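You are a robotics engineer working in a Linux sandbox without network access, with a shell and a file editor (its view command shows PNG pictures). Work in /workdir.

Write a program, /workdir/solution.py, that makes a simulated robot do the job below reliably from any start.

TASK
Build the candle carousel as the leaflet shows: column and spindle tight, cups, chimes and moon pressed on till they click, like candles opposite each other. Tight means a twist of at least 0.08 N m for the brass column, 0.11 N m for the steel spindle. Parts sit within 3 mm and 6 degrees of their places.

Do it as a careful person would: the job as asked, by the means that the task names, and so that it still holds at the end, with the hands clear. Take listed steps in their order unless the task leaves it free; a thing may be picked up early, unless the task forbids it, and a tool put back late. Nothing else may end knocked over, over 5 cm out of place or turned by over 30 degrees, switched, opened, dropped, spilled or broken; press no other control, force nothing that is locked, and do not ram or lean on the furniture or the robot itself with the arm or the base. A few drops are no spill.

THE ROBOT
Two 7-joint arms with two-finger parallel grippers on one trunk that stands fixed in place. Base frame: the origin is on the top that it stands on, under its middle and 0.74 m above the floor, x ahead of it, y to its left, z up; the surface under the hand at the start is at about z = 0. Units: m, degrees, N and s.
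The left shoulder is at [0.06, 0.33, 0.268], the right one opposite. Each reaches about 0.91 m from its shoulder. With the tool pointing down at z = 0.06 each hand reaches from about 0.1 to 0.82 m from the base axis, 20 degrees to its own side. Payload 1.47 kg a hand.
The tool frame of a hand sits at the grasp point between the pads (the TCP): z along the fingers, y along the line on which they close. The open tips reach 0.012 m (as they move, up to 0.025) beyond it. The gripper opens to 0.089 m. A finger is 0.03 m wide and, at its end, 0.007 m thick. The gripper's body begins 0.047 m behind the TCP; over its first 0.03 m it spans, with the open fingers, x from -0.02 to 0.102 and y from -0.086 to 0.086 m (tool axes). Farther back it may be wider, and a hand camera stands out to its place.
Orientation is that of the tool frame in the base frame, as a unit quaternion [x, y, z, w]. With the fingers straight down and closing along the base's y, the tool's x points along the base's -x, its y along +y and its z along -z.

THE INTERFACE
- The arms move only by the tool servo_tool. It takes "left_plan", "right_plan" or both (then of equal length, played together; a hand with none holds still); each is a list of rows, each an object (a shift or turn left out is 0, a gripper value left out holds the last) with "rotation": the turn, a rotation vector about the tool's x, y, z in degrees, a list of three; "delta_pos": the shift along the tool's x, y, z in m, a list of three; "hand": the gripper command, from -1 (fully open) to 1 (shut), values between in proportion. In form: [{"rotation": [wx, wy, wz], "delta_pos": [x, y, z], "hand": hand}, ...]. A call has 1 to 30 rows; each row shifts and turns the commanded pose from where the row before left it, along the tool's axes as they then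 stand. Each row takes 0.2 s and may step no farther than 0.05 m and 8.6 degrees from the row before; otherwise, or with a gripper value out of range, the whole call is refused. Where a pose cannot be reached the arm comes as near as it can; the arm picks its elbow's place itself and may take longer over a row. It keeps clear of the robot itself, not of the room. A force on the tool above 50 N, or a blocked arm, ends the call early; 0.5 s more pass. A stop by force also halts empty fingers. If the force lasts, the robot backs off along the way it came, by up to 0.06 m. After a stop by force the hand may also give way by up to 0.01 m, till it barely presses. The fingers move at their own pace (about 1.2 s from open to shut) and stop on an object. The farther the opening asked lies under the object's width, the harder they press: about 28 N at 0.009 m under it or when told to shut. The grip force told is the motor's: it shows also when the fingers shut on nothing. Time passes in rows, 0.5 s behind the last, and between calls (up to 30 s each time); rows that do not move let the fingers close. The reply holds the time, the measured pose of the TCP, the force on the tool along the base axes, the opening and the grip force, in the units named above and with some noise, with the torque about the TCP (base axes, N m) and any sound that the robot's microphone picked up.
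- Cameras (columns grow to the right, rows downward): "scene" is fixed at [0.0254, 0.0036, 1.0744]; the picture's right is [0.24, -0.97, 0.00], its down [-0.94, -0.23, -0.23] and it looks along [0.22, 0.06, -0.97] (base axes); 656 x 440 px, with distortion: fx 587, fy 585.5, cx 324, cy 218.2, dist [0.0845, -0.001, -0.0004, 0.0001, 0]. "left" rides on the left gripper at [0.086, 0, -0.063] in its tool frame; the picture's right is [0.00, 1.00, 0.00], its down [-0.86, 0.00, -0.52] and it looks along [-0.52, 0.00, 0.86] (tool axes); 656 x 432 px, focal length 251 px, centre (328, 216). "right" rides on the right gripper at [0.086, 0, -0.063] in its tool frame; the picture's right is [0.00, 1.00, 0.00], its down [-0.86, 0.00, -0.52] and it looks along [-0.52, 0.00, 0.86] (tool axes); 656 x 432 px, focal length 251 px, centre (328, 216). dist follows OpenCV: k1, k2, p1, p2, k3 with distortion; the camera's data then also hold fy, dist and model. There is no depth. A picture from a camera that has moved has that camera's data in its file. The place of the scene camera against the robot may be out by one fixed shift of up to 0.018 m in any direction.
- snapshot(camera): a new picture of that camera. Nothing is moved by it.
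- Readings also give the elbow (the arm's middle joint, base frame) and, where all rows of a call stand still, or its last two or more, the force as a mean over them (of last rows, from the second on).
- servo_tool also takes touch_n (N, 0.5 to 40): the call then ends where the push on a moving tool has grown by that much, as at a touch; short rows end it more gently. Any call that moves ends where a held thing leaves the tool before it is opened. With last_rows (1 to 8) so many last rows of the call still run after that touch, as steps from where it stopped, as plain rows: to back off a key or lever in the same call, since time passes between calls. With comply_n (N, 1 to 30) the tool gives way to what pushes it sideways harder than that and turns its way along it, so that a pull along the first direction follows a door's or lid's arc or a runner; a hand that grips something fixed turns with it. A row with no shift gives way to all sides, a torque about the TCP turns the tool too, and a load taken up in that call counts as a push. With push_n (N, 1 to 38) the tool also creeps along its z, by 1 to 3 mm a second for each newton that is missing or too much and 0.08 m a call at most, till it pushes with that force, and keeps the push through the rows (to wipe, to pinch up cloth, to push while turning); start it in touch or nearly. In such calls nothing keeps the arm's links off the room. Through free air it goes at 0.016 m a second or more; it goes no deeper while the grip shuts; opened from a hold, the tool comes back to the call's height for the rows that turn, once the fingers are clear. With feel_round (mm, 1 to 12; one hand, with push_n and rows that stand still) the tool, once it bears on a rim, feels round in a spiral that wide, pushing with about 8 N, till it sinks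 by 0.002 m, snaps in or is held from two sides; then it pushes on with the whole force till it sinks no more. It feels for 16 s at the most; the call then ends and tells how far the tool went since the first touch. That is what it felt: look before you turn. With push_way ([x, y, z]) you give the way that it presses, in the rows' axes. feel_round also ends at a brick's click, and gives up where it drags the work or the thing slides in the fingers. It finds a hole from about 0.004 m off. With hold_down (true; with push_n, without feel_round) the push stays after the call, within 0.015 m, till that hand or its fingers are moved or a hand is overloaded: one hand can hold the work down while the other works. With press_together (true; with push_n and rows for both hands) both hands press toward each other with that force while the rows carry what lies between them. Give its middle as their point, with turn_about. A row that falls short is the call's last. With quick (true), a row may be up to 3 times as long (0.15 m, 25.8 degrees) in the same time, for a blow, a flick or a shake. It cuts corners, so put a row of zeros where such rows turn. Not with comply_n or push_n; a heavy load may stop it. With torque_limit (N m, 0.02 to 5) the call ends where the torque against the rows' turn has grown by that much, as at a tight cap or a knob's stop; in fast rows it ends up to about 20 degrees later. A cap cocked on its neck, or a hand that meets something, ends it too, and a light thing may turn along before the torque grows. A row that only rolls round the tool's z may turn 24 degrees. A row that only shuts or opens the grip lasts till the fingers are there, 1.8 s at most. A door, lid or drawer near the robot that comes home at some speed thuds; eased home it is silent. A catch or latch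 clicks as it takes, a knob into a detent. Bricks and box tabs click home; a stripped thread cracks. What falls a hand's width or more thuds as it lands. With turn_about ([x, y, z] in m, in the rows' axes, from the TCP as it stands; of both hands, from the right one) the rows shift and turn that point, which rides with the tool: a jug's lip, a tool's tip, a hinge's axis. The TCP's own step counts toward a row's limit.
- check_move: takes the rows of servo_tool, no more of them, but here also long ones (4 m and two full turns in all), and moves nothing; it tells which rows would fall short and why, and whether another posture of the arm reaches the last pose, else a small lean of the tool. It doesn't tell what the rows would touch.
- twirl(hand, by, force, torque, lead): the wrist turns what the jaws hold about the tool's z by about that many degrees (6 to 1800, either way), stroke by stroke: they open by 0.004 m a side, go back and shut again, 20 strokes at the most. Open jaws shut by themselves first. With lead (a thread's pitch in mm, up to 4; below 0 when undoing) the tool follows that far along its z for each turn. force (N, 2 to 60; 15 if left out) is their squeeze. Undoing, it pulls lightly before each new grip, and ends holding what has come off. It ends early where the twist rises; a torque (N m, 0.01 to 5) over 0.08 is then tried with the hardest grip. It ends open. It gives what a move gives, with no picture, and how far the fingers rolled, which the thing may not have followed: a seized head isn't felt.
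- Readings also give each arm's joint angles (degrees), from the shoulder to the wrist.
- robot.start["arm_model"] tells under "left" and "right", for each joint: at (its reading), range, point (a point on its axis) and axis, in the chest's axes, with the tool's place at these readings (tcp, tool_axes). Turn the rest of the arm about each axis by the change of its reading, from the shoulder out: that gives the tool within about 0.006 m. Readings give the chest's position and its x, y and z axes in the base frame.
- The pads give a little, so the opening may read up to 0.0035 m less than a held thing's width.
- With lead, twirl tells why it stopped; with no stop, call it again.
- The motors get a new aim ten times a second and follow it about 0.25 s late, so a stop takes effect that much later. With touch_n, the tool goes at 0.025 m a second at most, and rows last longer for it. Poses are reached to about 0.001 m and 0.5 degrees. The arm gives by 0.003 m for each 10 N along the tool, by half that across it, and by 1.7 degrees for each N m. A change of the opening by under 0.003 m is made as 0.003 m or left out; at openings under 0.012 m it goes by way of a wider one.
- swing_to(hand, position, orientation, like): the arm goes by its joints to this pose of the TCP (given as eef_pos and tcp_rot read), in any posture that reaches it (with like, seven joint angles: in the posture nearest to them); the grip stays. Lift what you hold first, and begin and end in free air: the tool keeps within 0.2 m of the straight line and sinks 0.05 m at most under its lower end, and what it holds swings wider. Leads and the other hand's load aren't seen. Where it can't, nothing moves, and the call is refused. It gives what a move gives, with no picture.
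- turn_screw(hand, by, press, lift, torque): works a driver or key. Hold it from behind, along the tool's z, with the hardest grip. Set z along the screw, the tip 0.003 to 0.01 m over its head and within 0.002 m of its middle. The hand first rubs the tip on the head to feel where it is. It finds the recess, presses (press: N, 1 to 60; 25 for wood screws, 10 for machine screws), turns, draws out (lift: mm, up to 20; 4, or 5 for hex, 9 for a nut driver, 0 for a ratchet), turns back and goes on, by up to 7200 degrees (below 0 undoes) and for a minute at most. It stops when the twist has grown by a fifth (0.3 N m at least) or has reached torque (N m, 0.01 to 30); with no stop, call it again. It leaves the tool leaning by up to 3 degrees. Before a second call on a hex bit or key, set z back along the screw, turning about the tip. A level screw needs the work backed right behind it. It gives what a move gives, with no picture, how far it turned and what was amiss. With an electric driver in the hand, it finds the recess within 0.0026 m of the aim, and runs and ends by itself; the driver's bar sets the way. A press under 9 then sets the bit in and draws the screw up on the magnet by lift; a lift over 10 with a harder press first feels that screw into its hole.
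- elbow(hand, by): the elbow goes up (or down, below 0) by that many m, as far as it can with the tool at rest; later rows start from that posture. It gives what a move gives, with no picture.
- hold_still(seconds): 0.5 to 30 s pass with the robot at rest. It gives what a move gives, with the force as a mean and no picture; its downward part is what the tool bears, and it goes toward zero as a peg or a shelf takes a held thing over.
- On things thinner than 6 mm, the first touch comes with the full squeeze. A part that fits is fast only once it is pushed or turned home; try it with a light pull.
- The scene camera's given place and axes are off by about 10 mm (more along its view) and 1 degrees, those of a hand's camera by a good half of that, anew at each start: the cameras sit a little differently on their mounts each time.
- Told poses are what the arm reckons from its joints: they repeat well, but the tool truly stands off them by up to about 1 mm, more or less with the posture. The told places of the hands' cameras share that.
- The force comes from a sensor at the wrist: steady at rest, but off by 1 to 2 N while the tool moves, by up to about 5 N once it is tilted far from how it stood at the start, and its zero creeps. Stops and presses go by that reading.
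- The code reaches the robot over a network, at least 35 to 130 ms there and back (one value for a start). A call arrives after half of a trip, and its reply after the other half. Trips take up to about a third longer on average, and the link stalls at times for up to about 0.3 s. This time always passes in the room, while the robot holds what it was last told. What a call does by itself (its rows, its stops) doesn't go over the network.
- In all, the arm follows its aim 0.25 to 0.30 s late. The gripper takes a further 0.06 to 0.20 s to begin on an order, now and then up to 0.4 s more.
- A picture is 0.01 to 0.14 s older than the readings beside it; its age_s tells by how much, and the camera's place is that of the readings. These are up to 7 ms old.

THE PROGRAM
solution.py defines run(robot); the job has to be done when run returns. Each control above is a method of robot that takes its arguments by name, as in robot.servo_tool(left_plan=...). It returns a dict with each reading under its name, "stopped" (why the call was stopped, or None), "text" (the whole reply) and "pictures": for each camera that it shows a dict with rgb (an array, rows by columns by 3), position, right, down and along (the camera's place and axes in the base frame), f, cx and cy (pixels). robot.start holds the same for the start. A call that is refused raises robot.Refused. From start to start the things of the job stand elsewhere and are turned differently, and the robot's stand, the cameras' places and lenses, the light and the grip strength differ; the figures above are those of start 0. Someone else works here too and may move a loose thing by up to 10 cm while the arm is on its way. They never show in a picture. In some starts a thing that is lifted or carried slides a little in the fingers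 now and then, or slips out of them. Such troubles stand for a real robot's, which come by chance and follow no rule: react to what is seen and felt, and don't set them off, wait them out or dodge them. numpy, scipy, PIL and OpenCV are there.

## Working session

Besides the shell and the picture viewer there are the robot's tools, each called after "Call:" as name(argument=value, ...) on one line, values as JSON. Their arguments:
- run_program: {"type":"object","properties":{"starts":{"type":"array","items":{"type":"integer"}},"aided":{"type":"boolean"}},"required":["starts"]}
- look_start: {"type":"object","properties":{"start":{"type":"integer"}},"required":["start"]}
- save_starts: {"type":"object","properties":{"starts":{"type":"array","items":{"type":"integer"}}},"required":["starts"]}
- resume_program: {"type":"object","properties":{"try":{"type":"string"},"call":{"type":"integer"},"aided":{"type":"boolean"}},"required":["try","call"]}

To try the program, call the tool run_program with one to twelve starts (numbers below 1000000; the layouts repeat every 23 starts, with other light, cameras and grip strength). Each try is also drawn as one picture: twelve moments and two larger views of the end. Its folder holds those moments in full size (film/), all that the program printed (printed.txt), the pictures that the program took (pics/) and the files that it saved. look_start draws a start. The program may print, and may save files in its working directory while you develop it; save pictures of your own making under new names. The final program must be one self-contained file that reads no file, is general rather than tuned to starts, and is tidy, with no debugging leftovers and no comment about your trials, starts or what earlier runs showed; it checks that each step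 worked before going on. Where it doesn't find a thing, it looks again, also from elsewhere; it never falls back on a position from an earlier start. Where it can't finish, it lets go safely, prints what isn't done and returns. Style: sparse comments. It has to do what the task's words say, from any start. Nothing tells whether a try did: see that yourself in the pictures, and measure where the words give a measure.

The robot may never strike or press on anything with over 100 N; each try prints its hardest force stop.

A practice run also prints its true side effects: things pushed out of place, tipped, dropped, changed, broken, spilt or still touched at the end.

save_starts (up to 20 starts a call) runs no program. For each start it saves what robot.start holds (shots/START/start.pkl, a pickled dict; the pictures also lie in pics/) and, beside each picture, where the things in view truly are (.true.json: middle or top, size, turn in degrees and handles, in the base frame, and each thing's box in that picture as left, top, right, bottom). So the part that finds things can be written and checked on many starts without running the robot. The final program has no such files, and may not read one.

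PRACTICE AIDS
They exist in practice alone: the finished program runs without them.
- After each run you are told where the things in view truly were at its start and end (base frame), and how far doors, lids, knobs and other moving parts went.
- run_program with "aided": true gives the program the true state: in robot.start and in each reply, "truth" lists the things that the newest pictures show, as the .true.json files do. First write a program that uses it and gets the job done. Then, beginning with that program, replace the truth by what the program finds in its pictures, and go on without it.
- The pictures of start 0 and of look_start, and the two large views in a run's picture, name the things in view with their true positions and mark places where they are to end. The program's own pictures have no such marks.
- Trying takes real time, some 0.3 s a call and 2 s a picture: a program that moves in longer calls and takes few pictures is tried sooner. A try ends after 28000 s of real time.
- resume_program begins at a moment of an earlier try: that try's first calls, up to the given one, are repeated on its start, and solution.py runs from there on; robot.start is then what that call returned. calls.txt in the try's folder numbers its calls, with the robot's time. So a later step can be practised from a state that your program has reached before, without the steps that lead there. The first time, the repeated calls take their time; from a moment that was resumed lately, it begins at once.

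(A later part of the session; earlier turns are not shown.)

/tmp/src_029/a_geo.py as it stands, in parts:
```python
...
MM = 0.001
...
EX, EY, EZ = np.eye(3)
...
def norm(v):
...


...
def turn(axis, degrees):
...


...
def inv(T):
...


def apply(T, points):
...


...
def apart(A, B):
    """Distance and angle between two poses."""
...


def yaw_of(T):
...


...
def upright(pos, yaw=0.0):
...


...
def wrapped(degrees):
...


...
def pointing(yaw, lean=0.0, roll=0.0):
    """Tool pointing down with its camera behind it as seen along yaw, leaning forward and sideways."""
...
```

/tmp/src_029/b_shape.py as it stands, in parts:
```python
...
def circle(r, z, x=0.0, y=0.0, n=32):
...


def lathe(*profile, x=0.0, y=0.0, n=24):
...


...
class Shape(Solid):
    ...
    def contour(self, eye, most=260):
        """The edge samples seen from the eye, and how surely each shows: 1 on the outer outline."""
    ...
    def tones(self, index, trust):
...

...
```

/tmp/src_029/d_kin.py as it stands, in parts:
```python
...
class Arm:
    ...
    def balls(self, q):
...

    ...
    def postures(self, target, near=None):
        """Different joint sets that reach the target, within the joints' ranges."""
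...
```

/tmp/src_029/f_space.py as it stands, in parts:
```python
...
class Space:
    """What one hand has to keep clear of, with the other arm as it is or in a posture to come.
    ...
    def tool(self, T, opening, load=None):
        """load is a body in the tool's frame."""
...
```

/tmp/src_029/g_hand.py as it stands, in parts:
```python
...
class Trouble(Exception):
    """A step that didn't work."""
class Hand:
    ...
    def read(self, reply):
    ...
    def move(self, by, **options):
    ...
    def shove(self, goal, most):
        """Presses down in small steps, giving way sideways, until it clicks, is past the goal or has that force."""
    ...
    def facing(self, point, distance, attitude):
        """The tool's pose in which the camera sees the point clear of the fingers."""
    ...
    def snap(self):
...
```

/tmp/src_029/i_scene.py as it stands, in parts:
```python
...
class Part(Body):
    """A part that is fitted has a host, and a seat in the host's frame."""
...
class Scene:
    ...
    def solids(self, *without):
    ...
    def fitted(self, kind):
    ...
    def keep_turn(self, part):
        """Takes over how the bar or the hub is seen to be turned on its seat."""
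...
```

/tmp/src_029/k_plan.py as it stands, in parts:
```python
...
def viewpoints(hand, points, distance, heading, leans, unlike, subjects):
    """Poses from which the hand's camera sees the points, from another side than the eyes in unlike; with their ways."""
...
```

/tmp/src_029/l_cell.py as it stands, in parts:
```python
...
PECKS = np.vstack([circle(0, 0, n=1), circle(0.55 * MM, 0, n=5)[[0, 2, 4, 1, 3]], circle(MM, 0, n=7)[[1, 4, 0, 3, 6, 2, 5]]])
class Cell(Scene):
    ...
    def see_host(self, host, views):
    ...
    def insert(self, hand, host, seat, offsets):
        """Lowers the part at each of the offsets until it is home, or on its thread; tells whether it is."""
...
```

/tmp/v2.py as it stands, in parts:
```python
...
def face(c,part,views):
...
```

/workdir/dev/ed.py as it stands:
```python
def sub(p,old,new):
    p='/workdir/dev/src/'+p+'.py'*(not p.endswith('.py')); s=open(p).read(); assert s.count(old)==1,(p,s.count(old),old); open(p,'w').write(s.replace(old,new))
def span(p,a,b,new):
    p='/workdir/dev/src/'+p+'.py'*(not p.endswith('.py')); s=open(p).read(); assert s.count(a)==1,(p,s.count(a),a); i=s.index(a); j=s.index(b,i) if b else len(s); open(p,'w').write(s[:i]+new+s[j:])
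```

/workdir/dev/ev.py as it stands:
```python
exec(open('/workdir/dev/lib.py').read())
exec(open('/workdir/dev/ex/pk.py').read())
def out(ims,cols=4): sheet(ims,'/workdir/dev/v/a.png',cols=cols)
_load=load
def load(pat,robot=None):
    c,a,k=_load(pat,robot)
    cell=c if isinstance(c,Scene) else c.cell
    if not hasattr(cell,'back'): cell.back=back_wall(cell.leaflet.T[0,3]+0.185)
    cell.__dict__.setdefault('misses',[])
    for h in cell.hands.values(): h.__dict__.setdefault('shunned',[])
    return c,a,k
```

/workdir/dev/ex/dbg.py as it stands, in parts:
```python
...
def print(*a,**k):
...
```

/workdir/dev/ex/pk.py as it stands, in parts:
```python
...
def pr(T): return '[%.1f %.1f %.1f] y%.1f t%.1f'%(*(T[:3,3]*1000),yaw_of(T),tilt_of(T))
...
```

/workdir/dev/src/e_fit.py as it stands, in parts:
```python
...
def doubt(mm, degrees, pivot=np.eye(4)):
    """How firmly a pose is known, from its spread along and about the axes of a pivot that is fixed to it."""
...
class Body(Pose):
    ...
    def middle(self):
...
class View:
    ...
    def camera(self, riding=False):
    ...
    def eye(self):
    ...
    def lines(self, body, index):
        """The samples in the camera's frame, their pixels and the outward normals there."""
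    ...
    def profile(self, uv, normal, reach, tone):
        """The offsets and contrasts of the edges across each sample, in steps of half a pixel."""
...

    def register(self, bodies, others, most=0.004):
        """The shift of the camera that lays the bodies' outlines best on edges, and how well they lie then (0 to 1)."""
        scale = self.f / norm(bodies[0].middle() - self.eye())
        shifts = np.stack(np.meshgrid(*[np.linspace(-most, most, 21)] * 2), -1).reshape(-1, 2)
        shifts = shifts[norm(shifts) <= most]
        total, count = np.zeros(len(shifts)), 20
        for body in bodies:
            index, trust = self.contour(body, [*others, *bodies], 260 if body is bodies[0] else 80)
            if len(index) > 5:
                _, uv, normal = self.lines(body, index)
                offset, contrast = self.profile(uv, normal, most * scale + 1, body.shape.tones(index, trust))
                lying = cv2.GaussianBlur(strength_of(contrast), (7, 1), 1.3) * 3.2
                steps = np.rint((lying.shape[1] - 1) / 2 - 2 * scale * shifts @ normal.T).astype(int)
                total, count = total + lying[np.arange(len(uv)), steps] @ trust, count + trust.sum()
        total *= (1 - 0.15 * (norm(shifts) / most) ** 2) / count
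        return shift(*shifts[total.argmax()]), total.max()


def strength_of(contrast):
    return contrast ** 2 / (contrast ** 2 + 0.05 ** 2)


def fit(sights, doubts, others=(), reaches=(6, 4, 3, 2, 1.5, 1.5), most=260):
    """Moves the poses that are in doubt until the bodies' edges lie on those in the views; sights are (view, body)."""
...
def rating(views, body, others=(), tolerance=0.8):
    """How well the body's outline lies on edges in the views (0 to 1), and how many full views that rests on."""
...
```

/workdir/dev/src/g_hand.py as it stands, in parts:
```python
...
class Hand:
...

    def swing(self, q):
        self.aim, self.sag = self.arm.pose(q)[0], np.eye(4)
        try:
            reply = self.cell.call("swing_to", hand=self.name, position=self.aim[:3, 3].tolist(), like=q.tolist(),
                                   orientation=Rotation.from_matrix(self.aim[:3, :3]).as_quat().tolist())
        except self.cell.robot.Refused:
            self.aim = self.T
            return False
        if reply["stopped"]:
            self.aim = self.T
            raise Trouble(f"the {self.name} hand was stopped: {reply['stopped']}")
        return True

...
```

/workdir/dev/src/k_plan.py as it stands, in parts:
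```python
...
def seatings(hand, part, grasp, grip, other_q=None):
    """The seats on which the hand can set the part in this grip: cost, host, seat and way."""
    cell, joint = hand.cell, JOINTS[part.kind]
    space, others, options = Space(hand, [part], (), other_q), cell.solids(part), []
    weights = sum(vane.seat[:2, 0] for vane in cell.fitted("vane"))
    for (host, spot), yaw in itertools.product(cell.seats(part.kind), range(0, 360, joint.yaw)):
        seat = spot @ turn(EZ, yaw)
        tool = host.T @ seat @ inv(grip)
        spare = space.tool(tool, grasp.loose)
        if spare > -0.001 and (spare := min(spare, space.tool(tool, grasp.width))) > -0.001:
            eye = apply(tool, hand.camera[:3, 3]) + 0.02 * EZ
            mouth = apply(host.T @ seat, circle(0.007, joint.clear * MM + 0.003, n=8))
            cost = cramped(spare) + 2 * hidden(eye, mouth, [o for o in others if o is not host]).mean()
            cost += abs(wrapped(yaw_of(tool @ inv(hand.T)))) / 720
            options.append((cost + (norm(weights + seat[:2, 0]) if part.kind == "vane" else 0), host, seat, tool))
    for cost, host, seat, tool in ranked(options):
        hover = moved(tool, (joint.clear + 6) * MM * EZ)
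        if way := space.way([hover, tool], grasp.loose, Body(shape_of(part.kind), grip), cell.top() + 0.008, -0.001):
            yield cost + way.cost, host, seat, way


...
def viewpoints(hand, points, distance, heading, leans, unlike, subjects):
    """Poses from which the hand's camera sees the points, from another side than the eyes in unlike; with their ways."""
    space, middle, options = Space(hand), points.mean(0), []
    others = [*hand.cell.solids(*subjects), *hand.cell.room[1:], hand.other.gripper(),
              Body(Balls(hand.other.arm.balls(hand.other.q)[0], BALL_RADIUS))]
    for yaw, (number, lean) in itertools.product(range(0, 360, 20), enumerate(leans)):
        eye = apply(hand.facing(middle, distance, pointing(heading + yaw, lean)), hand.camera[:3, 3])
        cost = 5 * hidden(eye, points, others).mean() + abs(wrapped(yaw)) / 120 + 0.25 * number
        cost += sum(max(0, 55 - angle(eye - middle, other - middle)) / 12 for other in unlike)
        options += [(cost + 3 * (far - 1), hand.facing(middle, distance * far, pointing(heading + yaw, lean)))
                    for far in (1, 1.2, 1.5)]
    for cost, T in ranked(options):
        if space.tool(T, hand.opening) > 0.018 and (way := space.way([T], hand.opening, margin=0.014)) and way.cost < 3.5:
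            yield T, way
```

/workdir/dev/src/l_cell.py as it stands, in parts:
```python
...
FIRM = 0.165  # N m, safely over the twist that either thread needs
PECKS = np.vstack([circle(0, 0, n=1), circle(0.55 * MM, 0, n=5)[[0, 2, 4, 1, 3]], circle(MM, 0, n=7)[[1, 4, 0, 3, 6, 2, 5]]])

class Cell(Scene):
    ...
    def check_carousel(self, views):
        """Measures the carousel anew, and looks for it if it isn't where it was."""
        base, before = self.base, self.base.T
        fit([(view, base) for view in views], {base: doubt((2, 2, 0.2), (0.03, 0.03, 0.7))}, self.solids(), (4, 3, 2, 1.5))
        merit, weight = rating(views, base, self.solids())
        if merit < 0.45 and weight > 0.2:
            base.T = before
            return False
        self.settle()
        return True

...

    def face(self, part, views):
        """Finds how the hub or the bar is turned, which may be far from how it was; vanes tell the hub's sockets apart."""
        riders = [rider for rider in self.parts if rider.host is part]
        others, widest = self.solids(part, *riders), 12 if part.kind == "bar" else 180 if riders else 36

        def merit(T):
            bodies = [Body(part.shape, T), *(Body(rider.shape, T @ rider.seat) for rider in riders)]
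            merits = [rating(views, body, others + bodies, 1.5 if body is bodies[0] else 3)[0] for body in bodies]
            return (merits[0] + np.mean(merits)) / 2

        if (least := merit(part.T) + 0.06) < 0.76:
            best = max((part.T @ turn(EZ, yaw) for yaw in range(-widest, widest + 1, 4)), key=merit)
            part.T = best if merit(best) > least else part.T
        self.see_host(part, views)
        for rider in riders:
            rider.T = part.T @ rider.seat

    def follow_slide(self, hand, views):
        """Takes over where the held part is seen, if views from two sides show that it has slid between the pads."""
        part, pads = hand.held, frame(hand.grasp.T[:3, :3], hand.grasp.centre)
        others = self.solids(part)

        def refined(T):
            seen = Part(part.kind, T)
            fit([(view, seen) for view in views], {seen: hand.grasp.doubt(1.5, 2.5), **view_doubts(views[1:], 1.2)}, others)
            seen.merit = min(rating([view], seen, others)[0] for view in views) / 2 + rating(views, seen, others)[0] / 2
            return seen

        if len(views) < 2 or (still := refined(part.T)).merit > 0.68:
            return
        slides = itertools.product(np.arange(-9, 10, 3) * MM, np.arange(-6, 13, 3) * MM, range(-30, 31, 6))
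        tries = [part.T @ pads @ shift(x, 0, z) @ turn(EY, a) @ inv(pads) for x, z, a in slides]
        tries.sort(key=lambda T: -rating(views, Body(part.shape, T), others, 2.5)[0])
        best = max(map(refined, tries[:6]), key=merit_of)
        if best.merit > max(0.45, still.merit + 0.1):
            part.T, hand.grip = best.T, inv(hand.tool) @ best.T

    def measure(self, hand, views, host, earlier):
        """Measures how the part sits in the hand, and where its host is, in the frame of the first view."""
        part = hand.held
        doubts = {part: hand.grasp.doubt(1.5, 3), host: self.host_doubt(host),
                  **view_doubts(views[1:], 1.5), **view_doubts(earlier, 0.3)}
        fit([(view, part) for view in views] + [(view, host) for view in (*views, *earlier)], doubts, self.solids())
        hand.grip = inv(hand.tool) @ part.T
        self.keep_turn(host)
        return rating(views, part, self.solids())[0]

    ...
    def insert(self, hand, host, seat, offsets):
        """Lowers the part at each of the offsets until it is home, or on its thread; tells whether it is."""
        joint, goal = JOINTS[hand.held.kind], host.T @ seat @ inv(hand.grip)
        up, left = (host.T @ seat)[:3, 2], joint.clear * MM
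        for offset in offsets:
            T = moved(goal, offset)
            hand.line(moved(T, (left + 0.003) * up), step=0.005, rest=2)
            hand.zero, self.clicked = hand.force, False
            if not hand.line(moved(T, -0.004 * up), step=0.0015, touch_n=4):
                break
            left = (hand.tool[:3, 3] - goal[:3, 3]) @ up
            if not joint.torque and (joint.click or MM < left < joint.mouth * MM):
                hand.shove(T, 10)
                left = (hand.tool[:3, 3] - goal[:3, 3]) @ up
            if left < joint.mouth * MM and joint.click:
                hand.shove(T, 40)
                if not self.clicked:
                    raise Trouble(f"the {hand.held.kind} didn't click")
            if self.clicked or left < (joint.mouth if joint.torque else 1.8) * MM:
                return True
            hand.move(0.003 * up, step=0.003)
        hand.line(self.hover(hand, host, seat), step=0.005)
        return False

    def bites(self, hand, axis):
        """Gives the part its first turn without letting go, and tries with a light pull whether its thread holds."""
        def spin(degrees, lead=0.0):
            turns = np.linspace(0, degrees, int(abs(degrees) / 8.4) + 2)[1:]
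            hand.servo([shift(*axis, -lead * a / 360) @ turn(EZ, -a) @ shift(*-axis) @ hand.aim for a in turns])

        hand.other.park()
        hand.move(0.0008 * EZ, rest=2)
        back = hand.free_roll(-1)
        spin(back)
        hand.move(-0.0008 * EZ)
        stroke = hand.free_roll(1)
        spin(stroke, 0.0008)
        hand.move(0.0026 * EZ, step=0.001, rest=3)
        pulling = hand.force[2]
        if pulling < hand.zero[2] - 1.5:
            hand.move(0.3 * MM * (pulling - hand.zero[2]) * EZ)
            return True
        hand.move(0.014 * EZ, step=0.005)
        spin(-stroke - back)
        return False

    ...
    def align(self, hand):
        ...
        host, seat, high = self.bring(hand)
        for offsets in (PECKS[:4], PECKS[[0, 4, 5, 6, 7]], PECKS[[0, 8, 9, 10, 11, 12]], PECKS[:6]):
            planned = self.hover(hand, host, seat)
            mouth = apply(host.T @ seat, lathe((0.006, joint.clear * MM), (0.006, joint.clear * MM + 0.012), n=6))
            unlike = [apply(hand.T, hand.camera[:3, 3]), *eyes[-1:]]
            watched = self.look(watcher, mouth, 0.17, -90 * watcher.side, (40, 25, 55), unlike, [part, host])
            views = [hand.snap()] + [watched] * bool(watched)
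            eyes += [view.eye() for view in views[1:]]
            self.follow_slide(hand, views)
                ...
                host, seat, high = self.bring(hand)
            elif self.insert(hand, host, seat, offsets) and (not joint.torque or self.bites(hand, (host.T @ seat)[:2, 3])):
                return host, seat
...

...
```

```bash
cd /workdir; cat /tmp/v2.py; cat > /tmp/w.py <<'E'
exec(open('/workdir/dev/ev.py').read())
c,a,k=load('029_start16/ev/0787_follow_slide.pkl')
hand=a[0]; w=hand.other; part=hand.held; host=c.fitted('hub')[0]
print('hand',pr(hand.T),hand.q,'watcher',pr(w.T),w.q,w.opening)
mouth=apply(part.T,lathe((0.006,-0.02),(0.006,-0.008),n=6))
print(mouth.mean(0))
unlike=[apply(hand.T,hand.camera[:3,3])]; print(unlike)
for T,way in itertools.islice(viewpoints(w,mouth,0.17,90,(40,25,55),unlike,[part,host]),10): print(pr(T),way.cost,way.postures[0], pr(way.poses[0]))
E
python3 /tmp/w.py
```

```text
exec(open('/workdir/dev/t_meas.py').read())
def fixz(c,host):
    dz=-c.base.T[2,3]; c.base.T=moved(c.base.T,dz*EZ); T=host.T
    for p in c.fitted('hub'): p.seat=moved(p.seat,0.0007*EZ)
    c.settle()
def old(c,h,V,host,high):
    if host.kind=='hub': fixz(c,host)
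    if len(V)>1 and host.kind=='hub': c.face(host,V[1:])
    c.measure(h,V,host,high)
def face(c,part,views):
    riders=[r for r in c.parts if r.host is part]; others=c.solids(part,*riders); widest=180 if riders else 36
    def merit(T): 
        bodies=[Body(part.shape,T),*(Body(r.shape,T@r.seat) for r in riders)]
        return np.mean([v.register(bodies,others)[1] for v in views])
    yaws=np.arange(-widest,widest+1,4); m=np.array([merit(part.T@turn(EZ,y)) for y in yaws]); m0=m[len(m)//2]
    b=(m-0.03*(abs(yaws)>0)-0.05*(abs(yaws)>20)).argmax()
    if yaws[b] and VERB: print('      face',yaws[b],'%.2f %.2f'%(m0,m[b]))
    part.T=part.T@turn(EZ,yaws[b]); c.keep_turn(part); c.settle()
VERB=0
rng=np.random.default_rng(1); R=[]; Y=[]
def hubyaw(c,part,views,widest=36):
    riders=[r for r in c.parts if r.host is part]; others=c.solids(part,*riders)
    def merit(T):
        bodies=[Body(part.shape,T),*(Body(r.shape,T@r.seat) for r in riders)]
        return rating(views,bodies[0],others+bodies,1.5)[0], np.mean([v.register(bodies[:1],others+bodies)[1] for v in views]), np.mean([v.register(bodies,others)[1] for v in views])
    yaws=np.arange(-widest,widest+1,4); m=np.array([merit(part.T@turn(EZ,y)) for y in yaws])
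    return yaws[(m-0.0007*abs(yaws)[:,None]).argmax(0)]
for d,n,kind,i,last,final in events('029',['vane'],sys.argv[1]):
    c,h,V,host,high,seat=prepare(d,n)
    if len(V)<2: continue
    fixz(c,host); riders=c.fitted('vane'); S0=host.seat
    y0=hubyaw(c,host,V[1:]); p=rng.choice([-14,10,25,-22]); host.seat=S0@turn(EZ,p); c.settle(); y1=hubyaw(c,host,V[1:])+p
    y=np.median([*y0,*y1]); Y.append(np.r_[y0,y1]-y)
    host.seat=S0@turn(EZ,y); c.settle(); c.see_host(host,V[1:]); c.settle()
    if not riders: continue
    others=c.solids(*riders); m=[]
    for k in range(5):
        B=[Part('vane',host.T@turn(EZ,72*k)@r.seat) for r in riders]; row=[]
        for views in (V[1:],V):
            if views is V: pass
            else: fit([(v,b) for v in views for b in B],{b:doubt(0.5,1.5) for b in B},others,(4,2.5,1.5),140)
            r=np.array([rating(views,b,others+B) for b in B]); row.append((r[:,0]-0.42)@np.minimum(1,r[:,1]))
        m.append(row)
    m=np.array(m); mar=m[0]-m[1:].max(0); R.append(mar)
    if mar.min()<0.1: print(d[-7:],n,len(riders),m.T.round(2).tolist())
print('yaw bad',(abs(np.array(Y))>5).sum(0),len(Y),'margins',np.percentile(R,(10,25,50),axis=0).T)
hand [352.9 63.5 228.0] y-90.6 t150.0 [ 52.9   4.9   0.1 111.3 -17.5  88.6 147.9] watcher [300.2 -319.7 300.2] y180.0 t179.9 [ -5.2 -48.6   5.1 143.7   3.8  84.7 147.6] 0.014
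[0.35 0.07 0.18]
[array([0.35, 0.11, 0.33])]
[228.7 -1.5 292.8] y30.0 t125.0 2.713177075501226 [ 85.38 -47.14  -4.74 161.19 -67.56  47.41 -88.08] [228.7 -1.5 292.8] y30.0 t125.0
```

```bash
cd /workdir; cat >> /tmp/w.py <<'E'
space=Space(w); middle=mouth.mean(0)
print('elbow',hand.arm.balls(hand.q)[0][::4].round(2).tolist())
for lean in (25,40,55,70):
  for far in (1,1.2,1.5,1.8):
    row=''
    for yaw in range(0,360,20):
        T=w.facing(middle,0.17*far,pointing(yaw,lean))
        if space.tool(T,w.opening)<=0.018: row+='  T '; continue
        way=space.way([T],w.opening,margin=0.014)
        row+=' %3.1f'%way.cost if way else '  - '
    print(lean,far,row)
E
python3 /tmp/w.py; cat dev/src/d_kin.py | sed -n 1,110p
```

```text
hand [352.9 63.5 228.0] y-90.6 t150.0 [ 52.9   4.9   0.1 111.3 -17.5  88.6 147.9] watcher [300.2 -319.7 300.2] y180.0 t179.9 [ -5.2 -48.6   5.1 143.7   3.8  84.7 147.6] 0.014
[0.35 0.07 0.18]
[array([0.35, 0.11, 0.33])]
[228.7 -1.5 292.8] y30.0 t125.0 2.713177075501226 [ 85.38 -47.14  -4.74 161.19 -67.56  47.41 -88.08] [228.7 -1.5 292.8] y30.0 t125.0
elbow [[0.06, 0.33, 0.03], [0.06, 0.33, 0.19], [0.0, 0.28, 0.27], [0.07, 0.32, 0.39], [0.11, 0.27, 0.56], [0.19, 0.23, 0.57], [0.24, 0.09, 0.53], [0.36, 0.02, 0.49], [0.35, -0.06, 0.44]]
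25 1   T   T   T   T   T   T   T   T   T   T   T   T   T   T   T   T   T   T 
25 1.2   T   T   T   T   T   T   T   T   T   T   T   T   T   T   T   T   T   T 
25 1.5   T   T   T   T   T   T   T   T   T   T   T   T   T   T   T   T   T   T 
25 1.8   T   T   T   T   T   T   T   T   T   T   -   -   -   -   T   T   T   T 
40 1   T   T   T   T   T   T   T   T   T   T   T   T   T   T   T   T   T   T 
40 1.2   T   T   T   T   T   T   T   T   T   T   T   T   -   T   T   T   T   T 
40 1.5   T   T   T   T   T   T   T   T   T   T   T   -   -   -   -   T   T   T 
40 1.8   T   T   T   T   T   T   T   T   T   T   T   -   -   -   -   T   T   T 
55 1   T   T   T   T   T   T   T   T   T   T   T   T   -   -   -   T   T   T 
55 1.2   T   T   T   T   T   T   T   T   T   T   T   -   -   -   -   T   T   - 
55 1.5   T   T  2.3  T   T   T   T   T   T   T   T   T   -   -   -   -   T   - 
55 1.8   T   T  2.0 2.6 0.7 0.5 0.5  T   T   T   T   T   -   -   -   T   T   T 
70 1   T   T   T   T   T   T   T   T   T   T   T   -   -   -   -   -   T   T 
70 1.2   T   T   T   T   T   T   T   T   T   T   T   T   -   -   -   -   T   T 
70 1.5   T   T  5.5  T  1.2 0.7 0.6  T   T   T   T   T   -   -   -   -   T   T 
70 1.8   T   T   -   T  1.5 0.7 0.6  T   T   T   T   T   -   -   -   T   T   T 


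# ---------------------------------------------------------------- the arms

# Balls round the links of the stretched-out arm, from its shoulder: link, x, y, z, radius.
ARM_BALLS = np.array([
    (0, 0, 0, -0.24, 0.052), (0, 0, 0, -0.2, 0.052), (0, 0, 0, -0.16, 0.052), (0, 0, 0, -0.12, 0.052),
    (1, 0, 0, -0.08, 0.052), (1, 0, 0.01, -0.04, 0.054), (1, 0, 0, 0, 0.052), (1, 0, 0.04, 0, 0.052),
    (2, 0, 0.075, 0, 0.052), (2, 0, 0.075, 0.045, 0.048), (2, 0, 0.06, 0.085, 0.048), (2, 0, 0.02, 0.1, 0.05),
    (2, 0, 0, 0.125, 0.05), (2, 0, 0, 0.16, 0.05), (3, 0, 0, 0.2, 0.05), (3, 0.025, -0.005, 0.245, 0.052),
    (3, 0.0525, 0, 0.293, 0.05), (3, 0.0525, -0.04, 0.293, 0.05), (4, 0.0525, -0.075, 0.293, 0.05),
    (4, 0.025, -0.07, 0.33, 0.047), (4, 0, -0.045, 0.36, 0.047), (4, -0.025, -0.005, 0.38, 0.048),
    (4, -0.025, 0, 0.42, 0.047), (4, -0.025, 0, 0.46, 0.047), (5, -0.025, 0, 0.5, 0.046),
    (5, -0.025, -0.025, 0.53, 0.044), (5, -0.025, -0.06, 0.56, 0.038), (5, -0.025, -0.07, 0.6, 0.038),
    (5, -0.025, -0.06, 0.6355, 0.044), (5, -0.025, -0.02, 0.6355, 0.044), (6, -0.025, 0.025, 0.6355, 0.044),
    (6, -0.063, 0.01, 0.64, 0.044), (6, -0.101, 0, 0.635, 0.044), (6, -0.101, 0, 0.665, 0.044),
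    (6, -0.101, 0, 0.695, 0.044), (6, -0.101, 0, 0.725, 0.044)])
BALL_LINK = ARM_BALLS[:, 0].astype(int)
BALL_RADIUS = ARM_BALLS[:, 4]


class Arm:
    """Kinematics of one arm; joint angles in degrees, batched along the first axis."""

    def __init__(self, model, chest):
        back, points, axes = chest, [], []
        for point, axis, at in zip(np.array(model["point"]), unit(model["axis"]), model["at"]):
            points.append(apply(back, point))
            axes.append(back[:3, :3] @ axis)
            back = back @ shift(*point) @ turn(axis, -at) @ shift(*-point)
        self.tool = back @ frame(Rotation.from_matrix(np.array(model["tool_axes"]).T).as_matrix(), model["tcp"])
        self.points, self.axes = np.array(points), np.array(axes)
        self.spin = np.array([cross_matrix(w) for w in axes])
        self.spin2 = self.spin @ self.spin
        self.low, self.high = np.array(model["range"]).T
        self.shoulder = self.points[0]
        self.side = np.sign(self.axes[0, 2])
        self.centres = self.shoulder + ARM_BALLS[:, 1:4] * (1, self.side, 1)

    def links(self, q):
        a = np.radians(q)[:, :, None, None]
        joint = np.zeros((len(q), 7, 4, 4))
        joint[..., :3, :3] = np.eye(3) + np.sin(a) * self.spin + (1 - np.cos(a)) * self.spin2
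        joint[..., :3, 3] = self.points - (joint[..., :3, :3] @ self.points[:, :, None])[..., 0]
        joint[..., 3, 3] = 1
        out = np.empty((len(q), 8, 4, 4))
        out[:, 0] = np.eye(4)
        for i in range(7):
            out[:, i + 1] = out[:, i] @ joint[:, i]
        return out

    def pose(self, q):
        return self.links(np.atleast_2d(q))[:, 7] @ self.tool

    def balls(self, q):
        L = self.links(np.atleast_2d(q))[:, BALL_LINK]
        return (L[..., :3, :3] @ self.centres[:, :, None])[..., 0] + L[..., :3, 3]

    def solve(self, targets, q, rounds=30):
        """Joint angles near q that reach the targets, and which of them do."""
        q = np.array(q, float)
        for i in range(rounds + 1):
            L = self.links(q)
            T = L[:, 7] @ self.tool
            rot = Rotation.from_matrix(targets[..., :3, :3] @ T[:, :3, :3].transpose(0, 2, 1)).as_rotvec()
            miss = np.c_[targets[..., :3, 3] - T[:, :3, 3], 0.25 * rot]
            if i == rounds or norm(miss).max(initial=0) < 2e-5:
                return q, norm(miss) < 3e-4
            w = (L[:, :7, :3, :3] @ self.axes[:, :, None])[..., 0]
            p = (L[:, :7, :3, :3] @ self.points[:, :, None])[..., 0] + L[:, :7, :3, 3]
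            J = np.concatenate([np.cross(w, T[:, None, :3, 3] - p), 0.25 * w], 2)
            damping = (1e-5 + 0.02 * norm(miss))[:, None, None] * np.eye(6)
            step = np.degrees(J @ np.linalg.solve(J.transpose(0, 2, 1) @ J + damping, miss[..., None]))[..., 0]
            q += step / np.maximum(1, np.abs(step).max(1, keepdims=True) / 25)

    def room(self, q):
        return np.minimum(q - self.low, self.high - q).min(-1)

    def awkwardness(self, q):
        tight = np.maximum(0, 25 - np.minimum(q - self.low, self.high - q))
        straight_wrist = np.maximum(0, 25 - np.abs(q[..., 5]))
        elbow = self.balls(q)[:, 16, 2]
        twisted = (q[..., 2] / 150) ** 2 + (q[..., 4] / 170) ** 2 + 0.8 * (q[..., 5] < 0)
        return ((tight ** 2).sum(-1) + straight_wrist ** 2) / 300 + 8 * np.maximum(0, 0.52 - elbow) + twisted

    def postures(self, target, near=None):
        """Different joint sets that reach the target, within the joints' ranges."""
        wrist = apply(target, (0, 0, -0.2)) - self.shoulder
        bearing = np.degrees(np.arctan2(wrist[1], wrist[0]))
        side = self.side
        seeds = np.array([(side * (bearing - swivel), -10, side * swivel, 125, roll, 60 if abs(roll) < 100 else -30, 0)
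                          for swivel in (-60, -30, 0, 30, 60) for roll in (-150, -70, 0, 70, 150)], float)
        rot = Rotation.from_matrix(self.pose(seeds)[:, :3, :3].transpose(0, 2, 1) @ target[:3, :3]).as_quat()
        seeds[:, 6] = side * np.degrees(2 * np.arctan2(rot[:, 2], rot[:, 3]))
        if near is not None:
            seeds = np.vstack([near, seeds])
        q, reached = self.solve(target, seeds)
        q = (q + 178) % 360 - 178
        q[:, 3] = (q[:, 3] + 90) % 360 - 90
        return q[reached & (self.room(q) > 4)]

    def follow(self, q, poses):
        """The postures passed on straight lines through the poses from each of q; NaN where that fails."""
        path, here = [q], poses[0]
        for pose in poses[1:]:
            for T in steps(here, pose, 0.04, 20):
                q, reached = self.solve(T, q, 8)
                path.append(np.where((reached & (self.room(q) > 4))[:, None], q, np.nan))
            here = pose
        return np.stack(path, 1)
```

```bash
cd /workdir; (time OMP_NUM_THREADS=1 python3 /tmp/v2.py '1?') > /tmp/o1.txt 2>&1 & (time OMP_NUM_THREADS=1 python3 /tmp/v2.py '?') > /tmp/o2.txt 2>&1; wait; cat /tmp/o1.txt /tmp/o2.txt | cut -c1-200
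```

```text
start11 907 4 [[0.93, 0.94, 0.99, 0.95, 1.34], [0.43, 0.48, 0.44, 0.37, 0.77]]
start11 926 4 [[1.01, 1.02, 1.08, 1.11, 1.56], [0.49, 0.37, 0.44, 0.42, 0.84]]
start12 1092 4 [[0.07, -0.16, 0.24, 0.19, -0.41], [-0.03, -0.24, 0.07, -0.12, -0.46]]
start15 919 3 [[0.7, 0.29, 0.28, 0.51, 0.02], [0.23, -0.04, -0.02, 0.18, -0.17]]
start15 969 4 [[1.34, 1.01, 1.07, 1.17, 1.01], [0.83, 0.57, 0.73, 0.82, 0.67]]
start16 1034 1 [[-0.24, -0.13, -0.18, -0.16, -0.21], [-0.26, -0.18, -0.24, -0.26, -0.2]]
start16 1045 1 [[-0.17, -0.2, 0.28, -0.16, -0.19], [-0.22, -0.27, 0.13, -0.21, -0.2]]
start16 1056 1 [[0.09, 0.0, -0.11, -0.09, -0.12], [-0.06, -0.26, -0.2, -0.11, -0.19]]
start16 1066 1 [[-0.18, -0.15, -0.12, -0.2, 0.0], [-0.21, -0.22, -0.09, -0.22, -0.26]]
start16 1220 3 [[0.5, -0.12, 0.4, 0.04, -0.04], [0.19, -0.09, 0.15, -0.12, -0.12]]
yaw bad [3 1 1 4 2 3] 34 margins [[-0.23  0.1   0.29]
 [-0.16  0.03  0.2 ]]

real	0m29.785s
user	0m28.966s
sys	0m0.233s
_start7 869 1 [[0.42, -0.26, -0.16, 0.02, -0.12], [0.11, -0.29, -0.24, 0.14, -0.17]]
_start7 1045 4 [[-0.1, -0.66, -0.17, -0.28, -0.26], [-0.53, -0.83, -0.51, -0.58, -0.55]]
_start8 1040 4 [[0.55, 0.12, 0.15, 0.56, 0.17], [-0.08, -0.29, -0.28, -0.06, -0.29]]
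_start8 1056 4 [[0.36, 0.42, 0.24, -0.04, 0.01], [-0.18, -0.08, -0.31, -0.21, -0.24]]
_start8 1069 4 [[0.78, 0.71, 0.87, 1.52, 0.91], [0.09, 0.17, 0.12, 0.57, 0.22]]
_start8 1081 4 [[0.13, -0.42, -0.19, 0.25, 0.03], [-0.27, -0.48, -0.35, -0.24, -0.32]]
_start9 945 4 [[1.02, 0.72, 0.62, 0.88, 0.82], [0.32, 0.27, 0.17, 0.29, 0.21]]
yaw bad [3 1 1 3 2 2] 39 margins [[-0.02  0.2   0.34]
 [-0.03  0.08  0.18]]

real	0m32.415s
user	0m31.180s
sys	0m0.216s
```

```bash
cd /workdir; cat > /tmp/e.py <<'E'
exec(open('/workdir/dev/ed.py').read())
span('e_fit','    def register(self','def strength_of','''    def likeness(self, body, others, most=0.004):
        """How well the body's outline lies on edges (0 to 1) when it may be shifted by up to most."""
        index, trust = self.contour(body, others)
        if len(index) < 6:
            return 0.0
        _, uv, normal = self.lines(body, index)
        scale = self.f / norm(body.middle() - self.eye())
        shifts = np.stack(np.meshgrid(*[np.linspace(-most, most, 21)] * 2), -1).reshape(-1, 2)
        shifts = shifts[norm(shifts) <= most]
        contrast = self.profile(uv, normal, most * scale + 1, body.shape.tones(index, trust))[1]
        lying = cv2.GaussianBlur(strength_of(contrast), (7, 1), 1.3) * 3.2
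        across = np.rint((lying.shape[1] - 1) / 2 + 2 * scale * shifts @ normal.T).astype(int)
        return np.max(lying[np.arange(len(uv)), across] @ trust * (1 - 0.15 * (norm(shifts) / most) ** 2)) / (20 + trust.sum())


''')
span('l_cell','    def face(self','    def follow_slide','''    def face(self, part, views):
        """Finds how the hub or the bar is turned, which may be far from how it was; vanes tell the hub's sockets apart."""
        riders = [rider for rider in self.parts if rider.host is part]
        others, widest = self.solids(part, *riders), 12 if part.kind == "bar" else 36

        def carried(yaw):
            return [Part(rider.kind, part.T @ turn(EZ, yaw) @ rider.seat) for rider in riders]

        def outline(yaw):
            turned = Body(part.shape, part.T @ turn(EZ, yaw))
            return np.mean([view.likeness(turned, others + carried(yaw)) for view in views]) - abs(yaw) / 1400

        def evidence(yaw):
            vanes = carried(yaw)
            fit([(view, vane) for view in views for vane in vanes], {vane: doubt(0.5, 1.5) for vane in vanes},
                [*others, part], (4, 2.5, 1.5), 140)
            merits, weights = np.transpose([rating(views, vane, [*others, part, *vanes]) for vane in vanes])
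            return (merits - 0.42) @ np.minimum(1, weights) - 0.3 * bool(yaw) / (1 + self.failures)

        part.T = part.T @ turn(EZ, max(range(-widest, widest + 1, 4), key=outline))
        self.see_host(part, views)
        if part.kind == "hub" and riders:
            part.T = part.T @ turn(EZ, max(range(0, 360, 72), key=evidence))
            self.keep_turn(part)
        for rider in riders:
            rider.T = part.T @ rider.seat

''')
sub('l_cell','''        fit([(view, base) for view in views], {base: doubt((2, 2, 0.2), (0.03, 0.03, 0.7))}''','''        base.T = upright(before[:3, 3] * (1, 1, 0), yaw_of(before))
        fit([(view, base) for view in views], {base: doubt((2, 2, 0.02), (0.03, 0.03, 0.7))}''')
sub('l_cell','doubts = {part: hand.grasp.doubt(1.5, 3), host','doubts = {part: hand.grasp.doubt(1.5, 3 if part.shape.turned else 1.3), host')
sub('l_cell','''                hand.shove(T, 40)
                if not self.clicked:
                    raise Trouble(f"the {hand.held.kind} didn't click")
''','''                hand.shove(T, 40)
                if self.clicked or hand.tug():
                    return True
                raise Trouble(f"the {hand.held.kind} didn't click")
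''')
span('l_cell','        hand.move(0.0026 * EZ, step=0.001, rest=3)','        hand.move(0.014 * EZ, step=0.005)','''        if hand.tug():
            return True
''')
sub('l_cell','hand.move(0.014 * EZ, step=0.005)','hand.move(0.012 * EZ, step=0.005)')
sub('g_hand','''    def swing(self, q):''','''    def tug(self):
        """Tells by a light pull whether the held part is fast."""
        start = self.tool[2, 3]
        for _ in range(12):
            self.move(MM * EZ, rest=2)
            if (pull := self.zero[2] - self.force[2]) > 2.5:
                self.move(-0.3 * MM * pull * EZ)
                return True
            if self.tool[2, 3] > start + 0.0035:
                break
        return False

    def swing(self, q):''')
span('l_cell','        for offsets in (PECKS[:4]','            planned = self.hover','''        grip = hand.grip
        for offsets in PECKS.reshape(-1, 2, 3):
''')
sub('l_cell','(40, 25, 55), unlike','(40, 25, 55, 70), unlike')
sub('l_cell','''            views = [hand.snap()] + [watched] * bool(watched)
''','''            hand.grip = grip = hand.grip if watched else grip
            views = [hand.snap()] + [watched] * bool(watched)
''')
sub('l_cell','self.insert(hand, host, seat, offsets) and','self.insert(hand, host, seat, [(0, 0, 0), *offsets]) and')
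sub('l_cell','np.vstack([circle(0, 0, n=1), circle(0.55','np.vstack([circle(0.55')
sub('k_plan','for far in (1, 1.2, 1.5)]','for far in (1, 1.2, 1.5, 1.8)]')
sub('k_plan','''            cost += abs(wrapped(yaw_of(tool @ inv(hand.T)))) / 720
''','''            cost += abs(wrapped(yaw_of(tool @ inv(hand.T)))) / 720 + 2 * max(0, hand.side * tool[1, 2])
''')
E
python3 /tmp/e.py; grep -n "PECKS" dev/src/*.py; cat dev/src/b_shape.py | sed -n 1,164p
```

```text
dev/src/l_cell.py:9:PECKS = np.vstack([circle(0.55 * MM, 0, n=5)[[0, 2, 4, 1, 3]], circle(MM, 0, n=7)[[1, 4, 0, 3, 6, 2, 5]]])
dev/src/l_cell.py:495:        for offsets in PECKS.reshape(-1, 2, 3):


# ---------------------------------------------------------------- shapes (sizes in mm)

def circle(r, z, x=0.0, y=0.0, n=32):
    a = np.arange(n) * 2 * np.pi / n
    return np.c_[x + r * np.cos(a), y + r * np.sin(a), np.full(n, z)]


def lathe(*profile, x=0.0, y=0.0, n=24):
    return np.vstack([circle(r, z, x, y, n) for r, z in profile])


def rod(r, z0, z1, **where):
    return lathe((r, z0), (r, z1), **where)


def block(xs, ys, zs):
    return np.array(list(itertools.product(xs, ys, zs)), float)


def square(half, z, x=0.0):
    return np.array([(x + half, half, z), (x - half, half, z), (x - half, -half, z), (x + half, -half, z)])


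def along(a, b, spacing):
    n = max(1, round(norm(b - a) / spacing))
    return a + (np.arange(n)[:, None] + 0.5) / n * (b - a)


def sphere(n):
    z, a = 1 - (2 * np.arange(n) + 1) / n, 2.39996 * np.arange(n)
    return np.c_[np.sqrt(1 - z * z) * np.cos(a), np.sqrt(1 - z * z) * np.sin(a), z]


SIGHTS = sphere(160)


def outside(planes, first, points):
    """How far each point is outside of each group of planes; first tells where the groups begin."""
    heights = np.float32(planes[:, :3]) @ np.float32(points).reshape(-1, 3).T + np.float32(planes[:, 3:])
    groups = [heights[a:b].max(0) for a, b in zip(first, [*first[1:], None])]
    return np.array(groups).T.reshape(*np.shape(points)[:-1], len(first))


class Solid:
    """A union of convex pieces, each given by its corners."""

    def __init__(self, pieces, spacing=5.0):
        self.pieces = [np.asarray(p) * MM for p in pieces]
        self.hulls = [ConvexHull(p) for p in self.pieces]
        planes = [h.equations[np.unique(h.equations.round(5), axis=0, return_index=True)[1]] for h in self.hulls]
        self.planes, self.first = np.vstack(planes), np.cumsum([0] + [len(p) for p in planes[:-1]])
        self.corners = np.vstack(self.pieces)
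        self.middle = (self.corners.min(0) + self.corners.max(0)) / 2
        self.radius = norm(self.corners - self.middle).max()
        skin = np.vstack([self.corners] + [along(a, b, spacing * MM) for a, b, *_ in self.ridges()])
        self.skin = skin[np.unique(np.floor(skin / (spacing * MM)), axis=0, return_index=True)[1]]

    def ridges(self):
        """Ends of each edge, the normals of its two faces, and its piece."""
        for number, (points, hull) in enumerate(zip(self.pieces, self.hulls)):
            for i, (corners, beside) in enumerate(zip(hull.simplices, hull.neighbors)):
                for k, j in enumerate(beside):
                    n1, n2 = hull.equations[i, :3], hull.equations[j, :3]
                    if j > i and n1 @ n2 < 0.9998:
                        yield points[corners[k - 1]], points[corners[k - 2]], n1, n2, number

    def depth(self, points):
        return outside(self.planes, self.first, points)

    def crossing(self, eye, points):
        """Where the lines from the eye (0) through the points (1) enter the solid; inf where they miss."""
        slope = ((points - eye) @ self.planes[:, :3].T).astype(np.float32)
        room = -(self.planes[:, :3] @ eye + self.planes[:, 3] + 0.1 * MM).astype(np.float32)
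        t = room / np.where(np.abs(slope) < 1e-9, np.float32(1e-9), slope)
        enter = np.maximum.reduceat(np.where(slope < 0, t, 0), self.first, 1)
        leave = np.minimum.reduceat(np.where(slope < 0, np.inf, t), self.first, 1)
        return np.where(enter < leave, enter, np.inf).min(1)


class Balls:
    def __init__(self, centres, radii):
        self.centres, self.radii, self.middle = centres, radii, centres.mean(0)
        self.radius = (norm(centres - self.middle) + radii).max()

    def crossing(self, eye, points):
        ahead = unit(points - eye) @ (self.centres - eye).T
        inside = self.radii ** 2 - norm(self.centres - eye) ** 2 + ahead ** 2
        enter = ahead - np.sqrt(np.maximum(inside, 0))
        return np.where((inside > 0) & (enter > 0), enter, np.inf).min(1) / norm(points - eye)


class Shape(Solid):
    """A solid with samples along every edge that can show in a picture.

    marks are (outline, face normal, tone): holes and painted lines, darker (-1) or brighter (+1) inside.
    """

    def __init__(self, pieces, marks=(), tone=0, spacing=1.3):
        super().__init__(pieces, 2.5 * spacing)
        rows = []
        for a, b, n1, n2, number in self.ridges():
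            rest = unit(b - a), n1, n2, unit(n1 + n2), (n1 @ n2 < 0.5, tone, number)
            rows += [(p, *rest) for p in along(a, b, spacing * MM)]
        for outline, normal, mark_tone in marks:
            outline, normal = np.asarray(outline) * MM, np.asarray(normal, float)
            for a, b in zip(outline, np.roll(outline, -1, 0)):
                out = unit(np.cross(b - a, normal))
                out *= np.sign(out @ (a - outline.mean(0)))
                rows += [(p, unit(b - a), normal, normal, out, (2, mark_tone, -1)) for p in along(a, b, spacing * MM)]
        rows = np.array(rows)
        mine = np.arange(len(pieces)) == rows[:, 5, 2:3]
        ways = rows[:, 4], rows[:, 2] - 0.9 * rows[:, 3], rows[:, 3] - 0.9 * rows[:, 2]
        buried = np.any([np.where(mine, 1, self.depth(rows[:, 0] + 0.15 * MM * w)).min(1) < 0 for w in ways], 0)
        rows = rows[np.where(rows[:, 5, 0] == 2, self.depth(rows[:, 0]).min(1) > -0.2 * MM, ~buried)]
        self.at, self.tangent, self.n1, self.n2, self.out = rows[:, :5].transpose(1, 0, 2).copy()
        self.crease, self.tone = rows[:, 5, 0], rows[:, 5, 1]
        self.turned = self.depth(apply(turn(EZ, 33), self.corners)).min(1).max() > MM

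    def contour(self, eye, most=260):
        """The edge samples seen from the eye, and how surely each shows: 1 on the outer outline."""
        sight = eye - self.at
        f1, f2 = (sight * self.n1).sum(1) > 0, (sight * self.n2).sum(1) > 0
        index = np.flatnonzero((f1 != f2) | (f1 & (self.crease > 0)))
        index = index[np.linspace(0, len(index) - 1, min(len(index), most)).astype(int)]
        hit = self.crossing(eye, self.at[index] + 0.25 * MM * self.out[index] * (self.crease[index, None] < 2))
        index, hit = index[hit > 1], hit[hit > 1]
        rim = (f1 != f2)[index]
        clear = (rim & ((hit - 1) * norm(sight[index]) > 3 * MM)) | (self.crease[index] == 2)
        return index, np.where(rim & np.isinf(hit), 1, np.where(clear, 0.6, 0.2))

    def tones(self, index, trust):
        return self.tone[index] * ((trust == 1) | (self.crease[index] == 2))

    def silhouettes(self):
        """For each of SIGHTS: points on the outer outline, their outward normals and the outline's length."""
        points, normals, lengths = [], [], []
        for sight in SIGHTS:
            index, trust = self.contour(self.middle + sight * max(0.25, 2 * self.radius), 160)
            index = index[trust == 1] if (trust == 1).any() else index
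            across = np.cross(self.tangent[index], sight)
            run = np.cumsum(norm(across))
            picks = np.searchsorted(run, (np.arange(28) + 0.5) / 28 * run[-1])
            index, across = index[picks], unit(across[picks])
            points.append(self.at[index])
            normals.append(across * np.sign((across * self.out[index]).sum(1, keepdims=True)))
            flat = self.corners @ aligning(EZ, sight)[:3, :2]
            lengths.append(ConvexHull(flat).area)
        return np.float32(points), np.float32(normals), np.array(lengths) / np.max(lengths)

    def rests(self):
        """The shape's own directions that can point down when it lies still, and a share for each."""
        centre = np.average([p.mean(0) for p in self.pieces], 0, [h.volume for h in self.hulls])
        faces = ConvexHull(self.corners - centre).equations
        faces = faces[np.unique(faces.round(3), axis=0, return_index=True)[1]]
        feet = -faces[:, 3:] * faces[:, :3]
        steady = ((feet @ faces[:, :3].T + faces[:, 3]).max(1) < 0.7 * MM) & (faces[:, 3] > -0.02)
        downs = np.vstack([-EZ, faces[steady, :3]])
        alike = downs @ downs.T > 0.85 if self.turned else np.abs(downs[:, 2] - downs[:, 2:]) < 0.2
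        share = 1 / alike.sum(1) + (np.arange(len(downs)) == 0)
        return downs, share / share.sum()
```

```bash
cd /workdir; grep -v '  \. ' runs/029_start5/log.txt | sed -n 25,75p | cut -c1-200; ls runs/029_start5/ runs/029_start5/ev | head -30
```

```text
      chime [315.2 -268.4 17.5] y-8.5 t1.3 m0.86 
      chime [340.1 -328.2 18.2] y-69.4 t0.6 m0.83 
      purple candle [395.1 265.8 2.7] y-66.5 t0.2 m0.90 TRUE d[ 0.3 -0.1  5.4] y-90.0 t0
      purple candle [255.5 265.7 3.0] y10.2 t0.2 m0.88 TRUE d[ 0.4 -0.1  5.7] y-90.0 t0
      bar [204.9 -278.1 8.1] y-93.9 t90.0 m0.71 TRUE d[ 0.1  0.5 -0.9] y86.0 t90
      vane [469.0 -228.5 11.9] y-159.4 t26.1 m0.71 TRUE d[ 1.2 -2.2  4.1] y-159.0 t28
      vane [302.4 -388.2 20.1] y-90.1 t2.8 m0.69 TRUE d[0.6 0.5 5.6] y-90.0 t3
      white candle [325.1 265.4 3.5] y-76.7 t0.4 m0.72 TRUE d[ 0.2 -0.2  6.1] y-90.0 t0
      vane [360.3 -387.9 20.1] y-90.5 t2.1 m0.69 TRUE d[0.2 0.8 5.7] y-90.0 t3
      white candle [464.8 265.6 2.9] y45.3 t0.4 m0.80 TRUE d[ 0.2 -0.2  5.6] y-90.0 t0
      spindle [320.2 111.2 6.4] y163.1 t0.3 m0.75 
      moon [501.3 -351.9 27.1] y-168.0 t99.4 m0.66 
      vane [79.9 -416.6 2.0] y-76.8 t89.6 m0.58 TRUE d[ 0.4  0.2 -1. ] y-65.0 t90
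      vane [418.9 -388.4 19.9] y-89.8 t3.5 m0.64 TRUE d[1.3 0.3 5.2] y-90.0 t3 cpu 37.4
#71 t151 > fetch column
#71 t151 > inspect column
#78 t165 < inspect 2 views m0.78 -> [430.8 110.8 8.7] y101.0 t0.4 m0.77 moved [-0.9 -1.0 1.6 | -0.7 1.0 -0.0]  
#78 t165 > pick left column
#83 t171 > approach left column
#86 t176 > lift left
#88 t180 < pick grasp [ 0.  0. 62.] w17.7 fam (0, -1) lean 1 
#88 t180 < fetch left 
#88 t180 > place left
#88 t180 > bring left
#91 t182 > check_carousel
#91 t182 < check_carousel True [351.6 -57.3 -0.2] y11.3 t0.0 0.93/1.00 
#97 t191 > follow_slide left
#97 t191 < follow_slide 2 views slid [0.2 -0.1 0.2 | 0.0 -0.0 -0.0] 
#97 t191 > measure left base
#97 t191 < measure 0.84 slid [1.3 -1.1 -0.6 | -0.3 -0.5 -0.0] host [351.4 -57.6 -0.2] y11.3 t0.1 0.85 
#97 t191 > insert left base
#99 t195 < insert True left [0.5 0.3 4. ] 
#99 t195 > bites left
#108 t218 < bites True 
#109 t220 > screw left column
#146 t289 > sits column
#146 t289 < sits True [351.4 -57.6 13.8] y11.3 t0.1 0.76  
#146 t289 > fetch bar
#146 t289 > inspect bar
#158 t309 < inspect 2 views m0.71 -> [204.3 -278.2 6.6] y86.0 t89.9 m0.58 moved [0.2 -1.5 0.6 | 0.1 0.1 179.8] TRUE d[-0.5  0.3 -2.4] y86.0 t90 
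#160 t315 > drag right bar
#166 t332 < fetch None cpu 4.6
#166 t332 > fetch bar
#166 t332 > inspect bar
#175 t343 < inspect 2 views m0.58 -> [204.4 -281.0 6.7] y-92.7 t89.5 m0.56 moved [-2.8 -0.1 -0.3 | 1.4 0.7 -179.6] TRUE d[-0.4 -0.6 -2.2] y87.0 t90 
#177 t349 > drag right bar
#184 t369 < fetch None cpu 4.8
#184 t369 > fetch bar
#184 t369 > inspect bar
#192 t379 < inspect 2 views m0.56 GONE [169.1 -245.7 6.7] y-92.7 t89.5 cpu 1.2
#192 t379 > search
runs/029_start5/:
calls.txt
ev
film
film.png
log.txt
pics
printed.txt
raw
solution.py

runs/029_start5/ev:
0044_identify.pkl
0044_locate_fixtures.pkl
0071_fetch.pkl
0078_pick.pkl
0088_place.pkl
0091_check_carousel.pkl
0097_follow_slide.pkl
0097_insert.pkl
0097_measure.pkl
0146_fetch.pkl
0146_sits.pkl
0166_fetch.pkl
0184_fetch.pkl
0192_identify.pkl
0221_fetch.pkl
0230_identify.pkl
0257_fetch.pkl
0275_fetch.pkl
```

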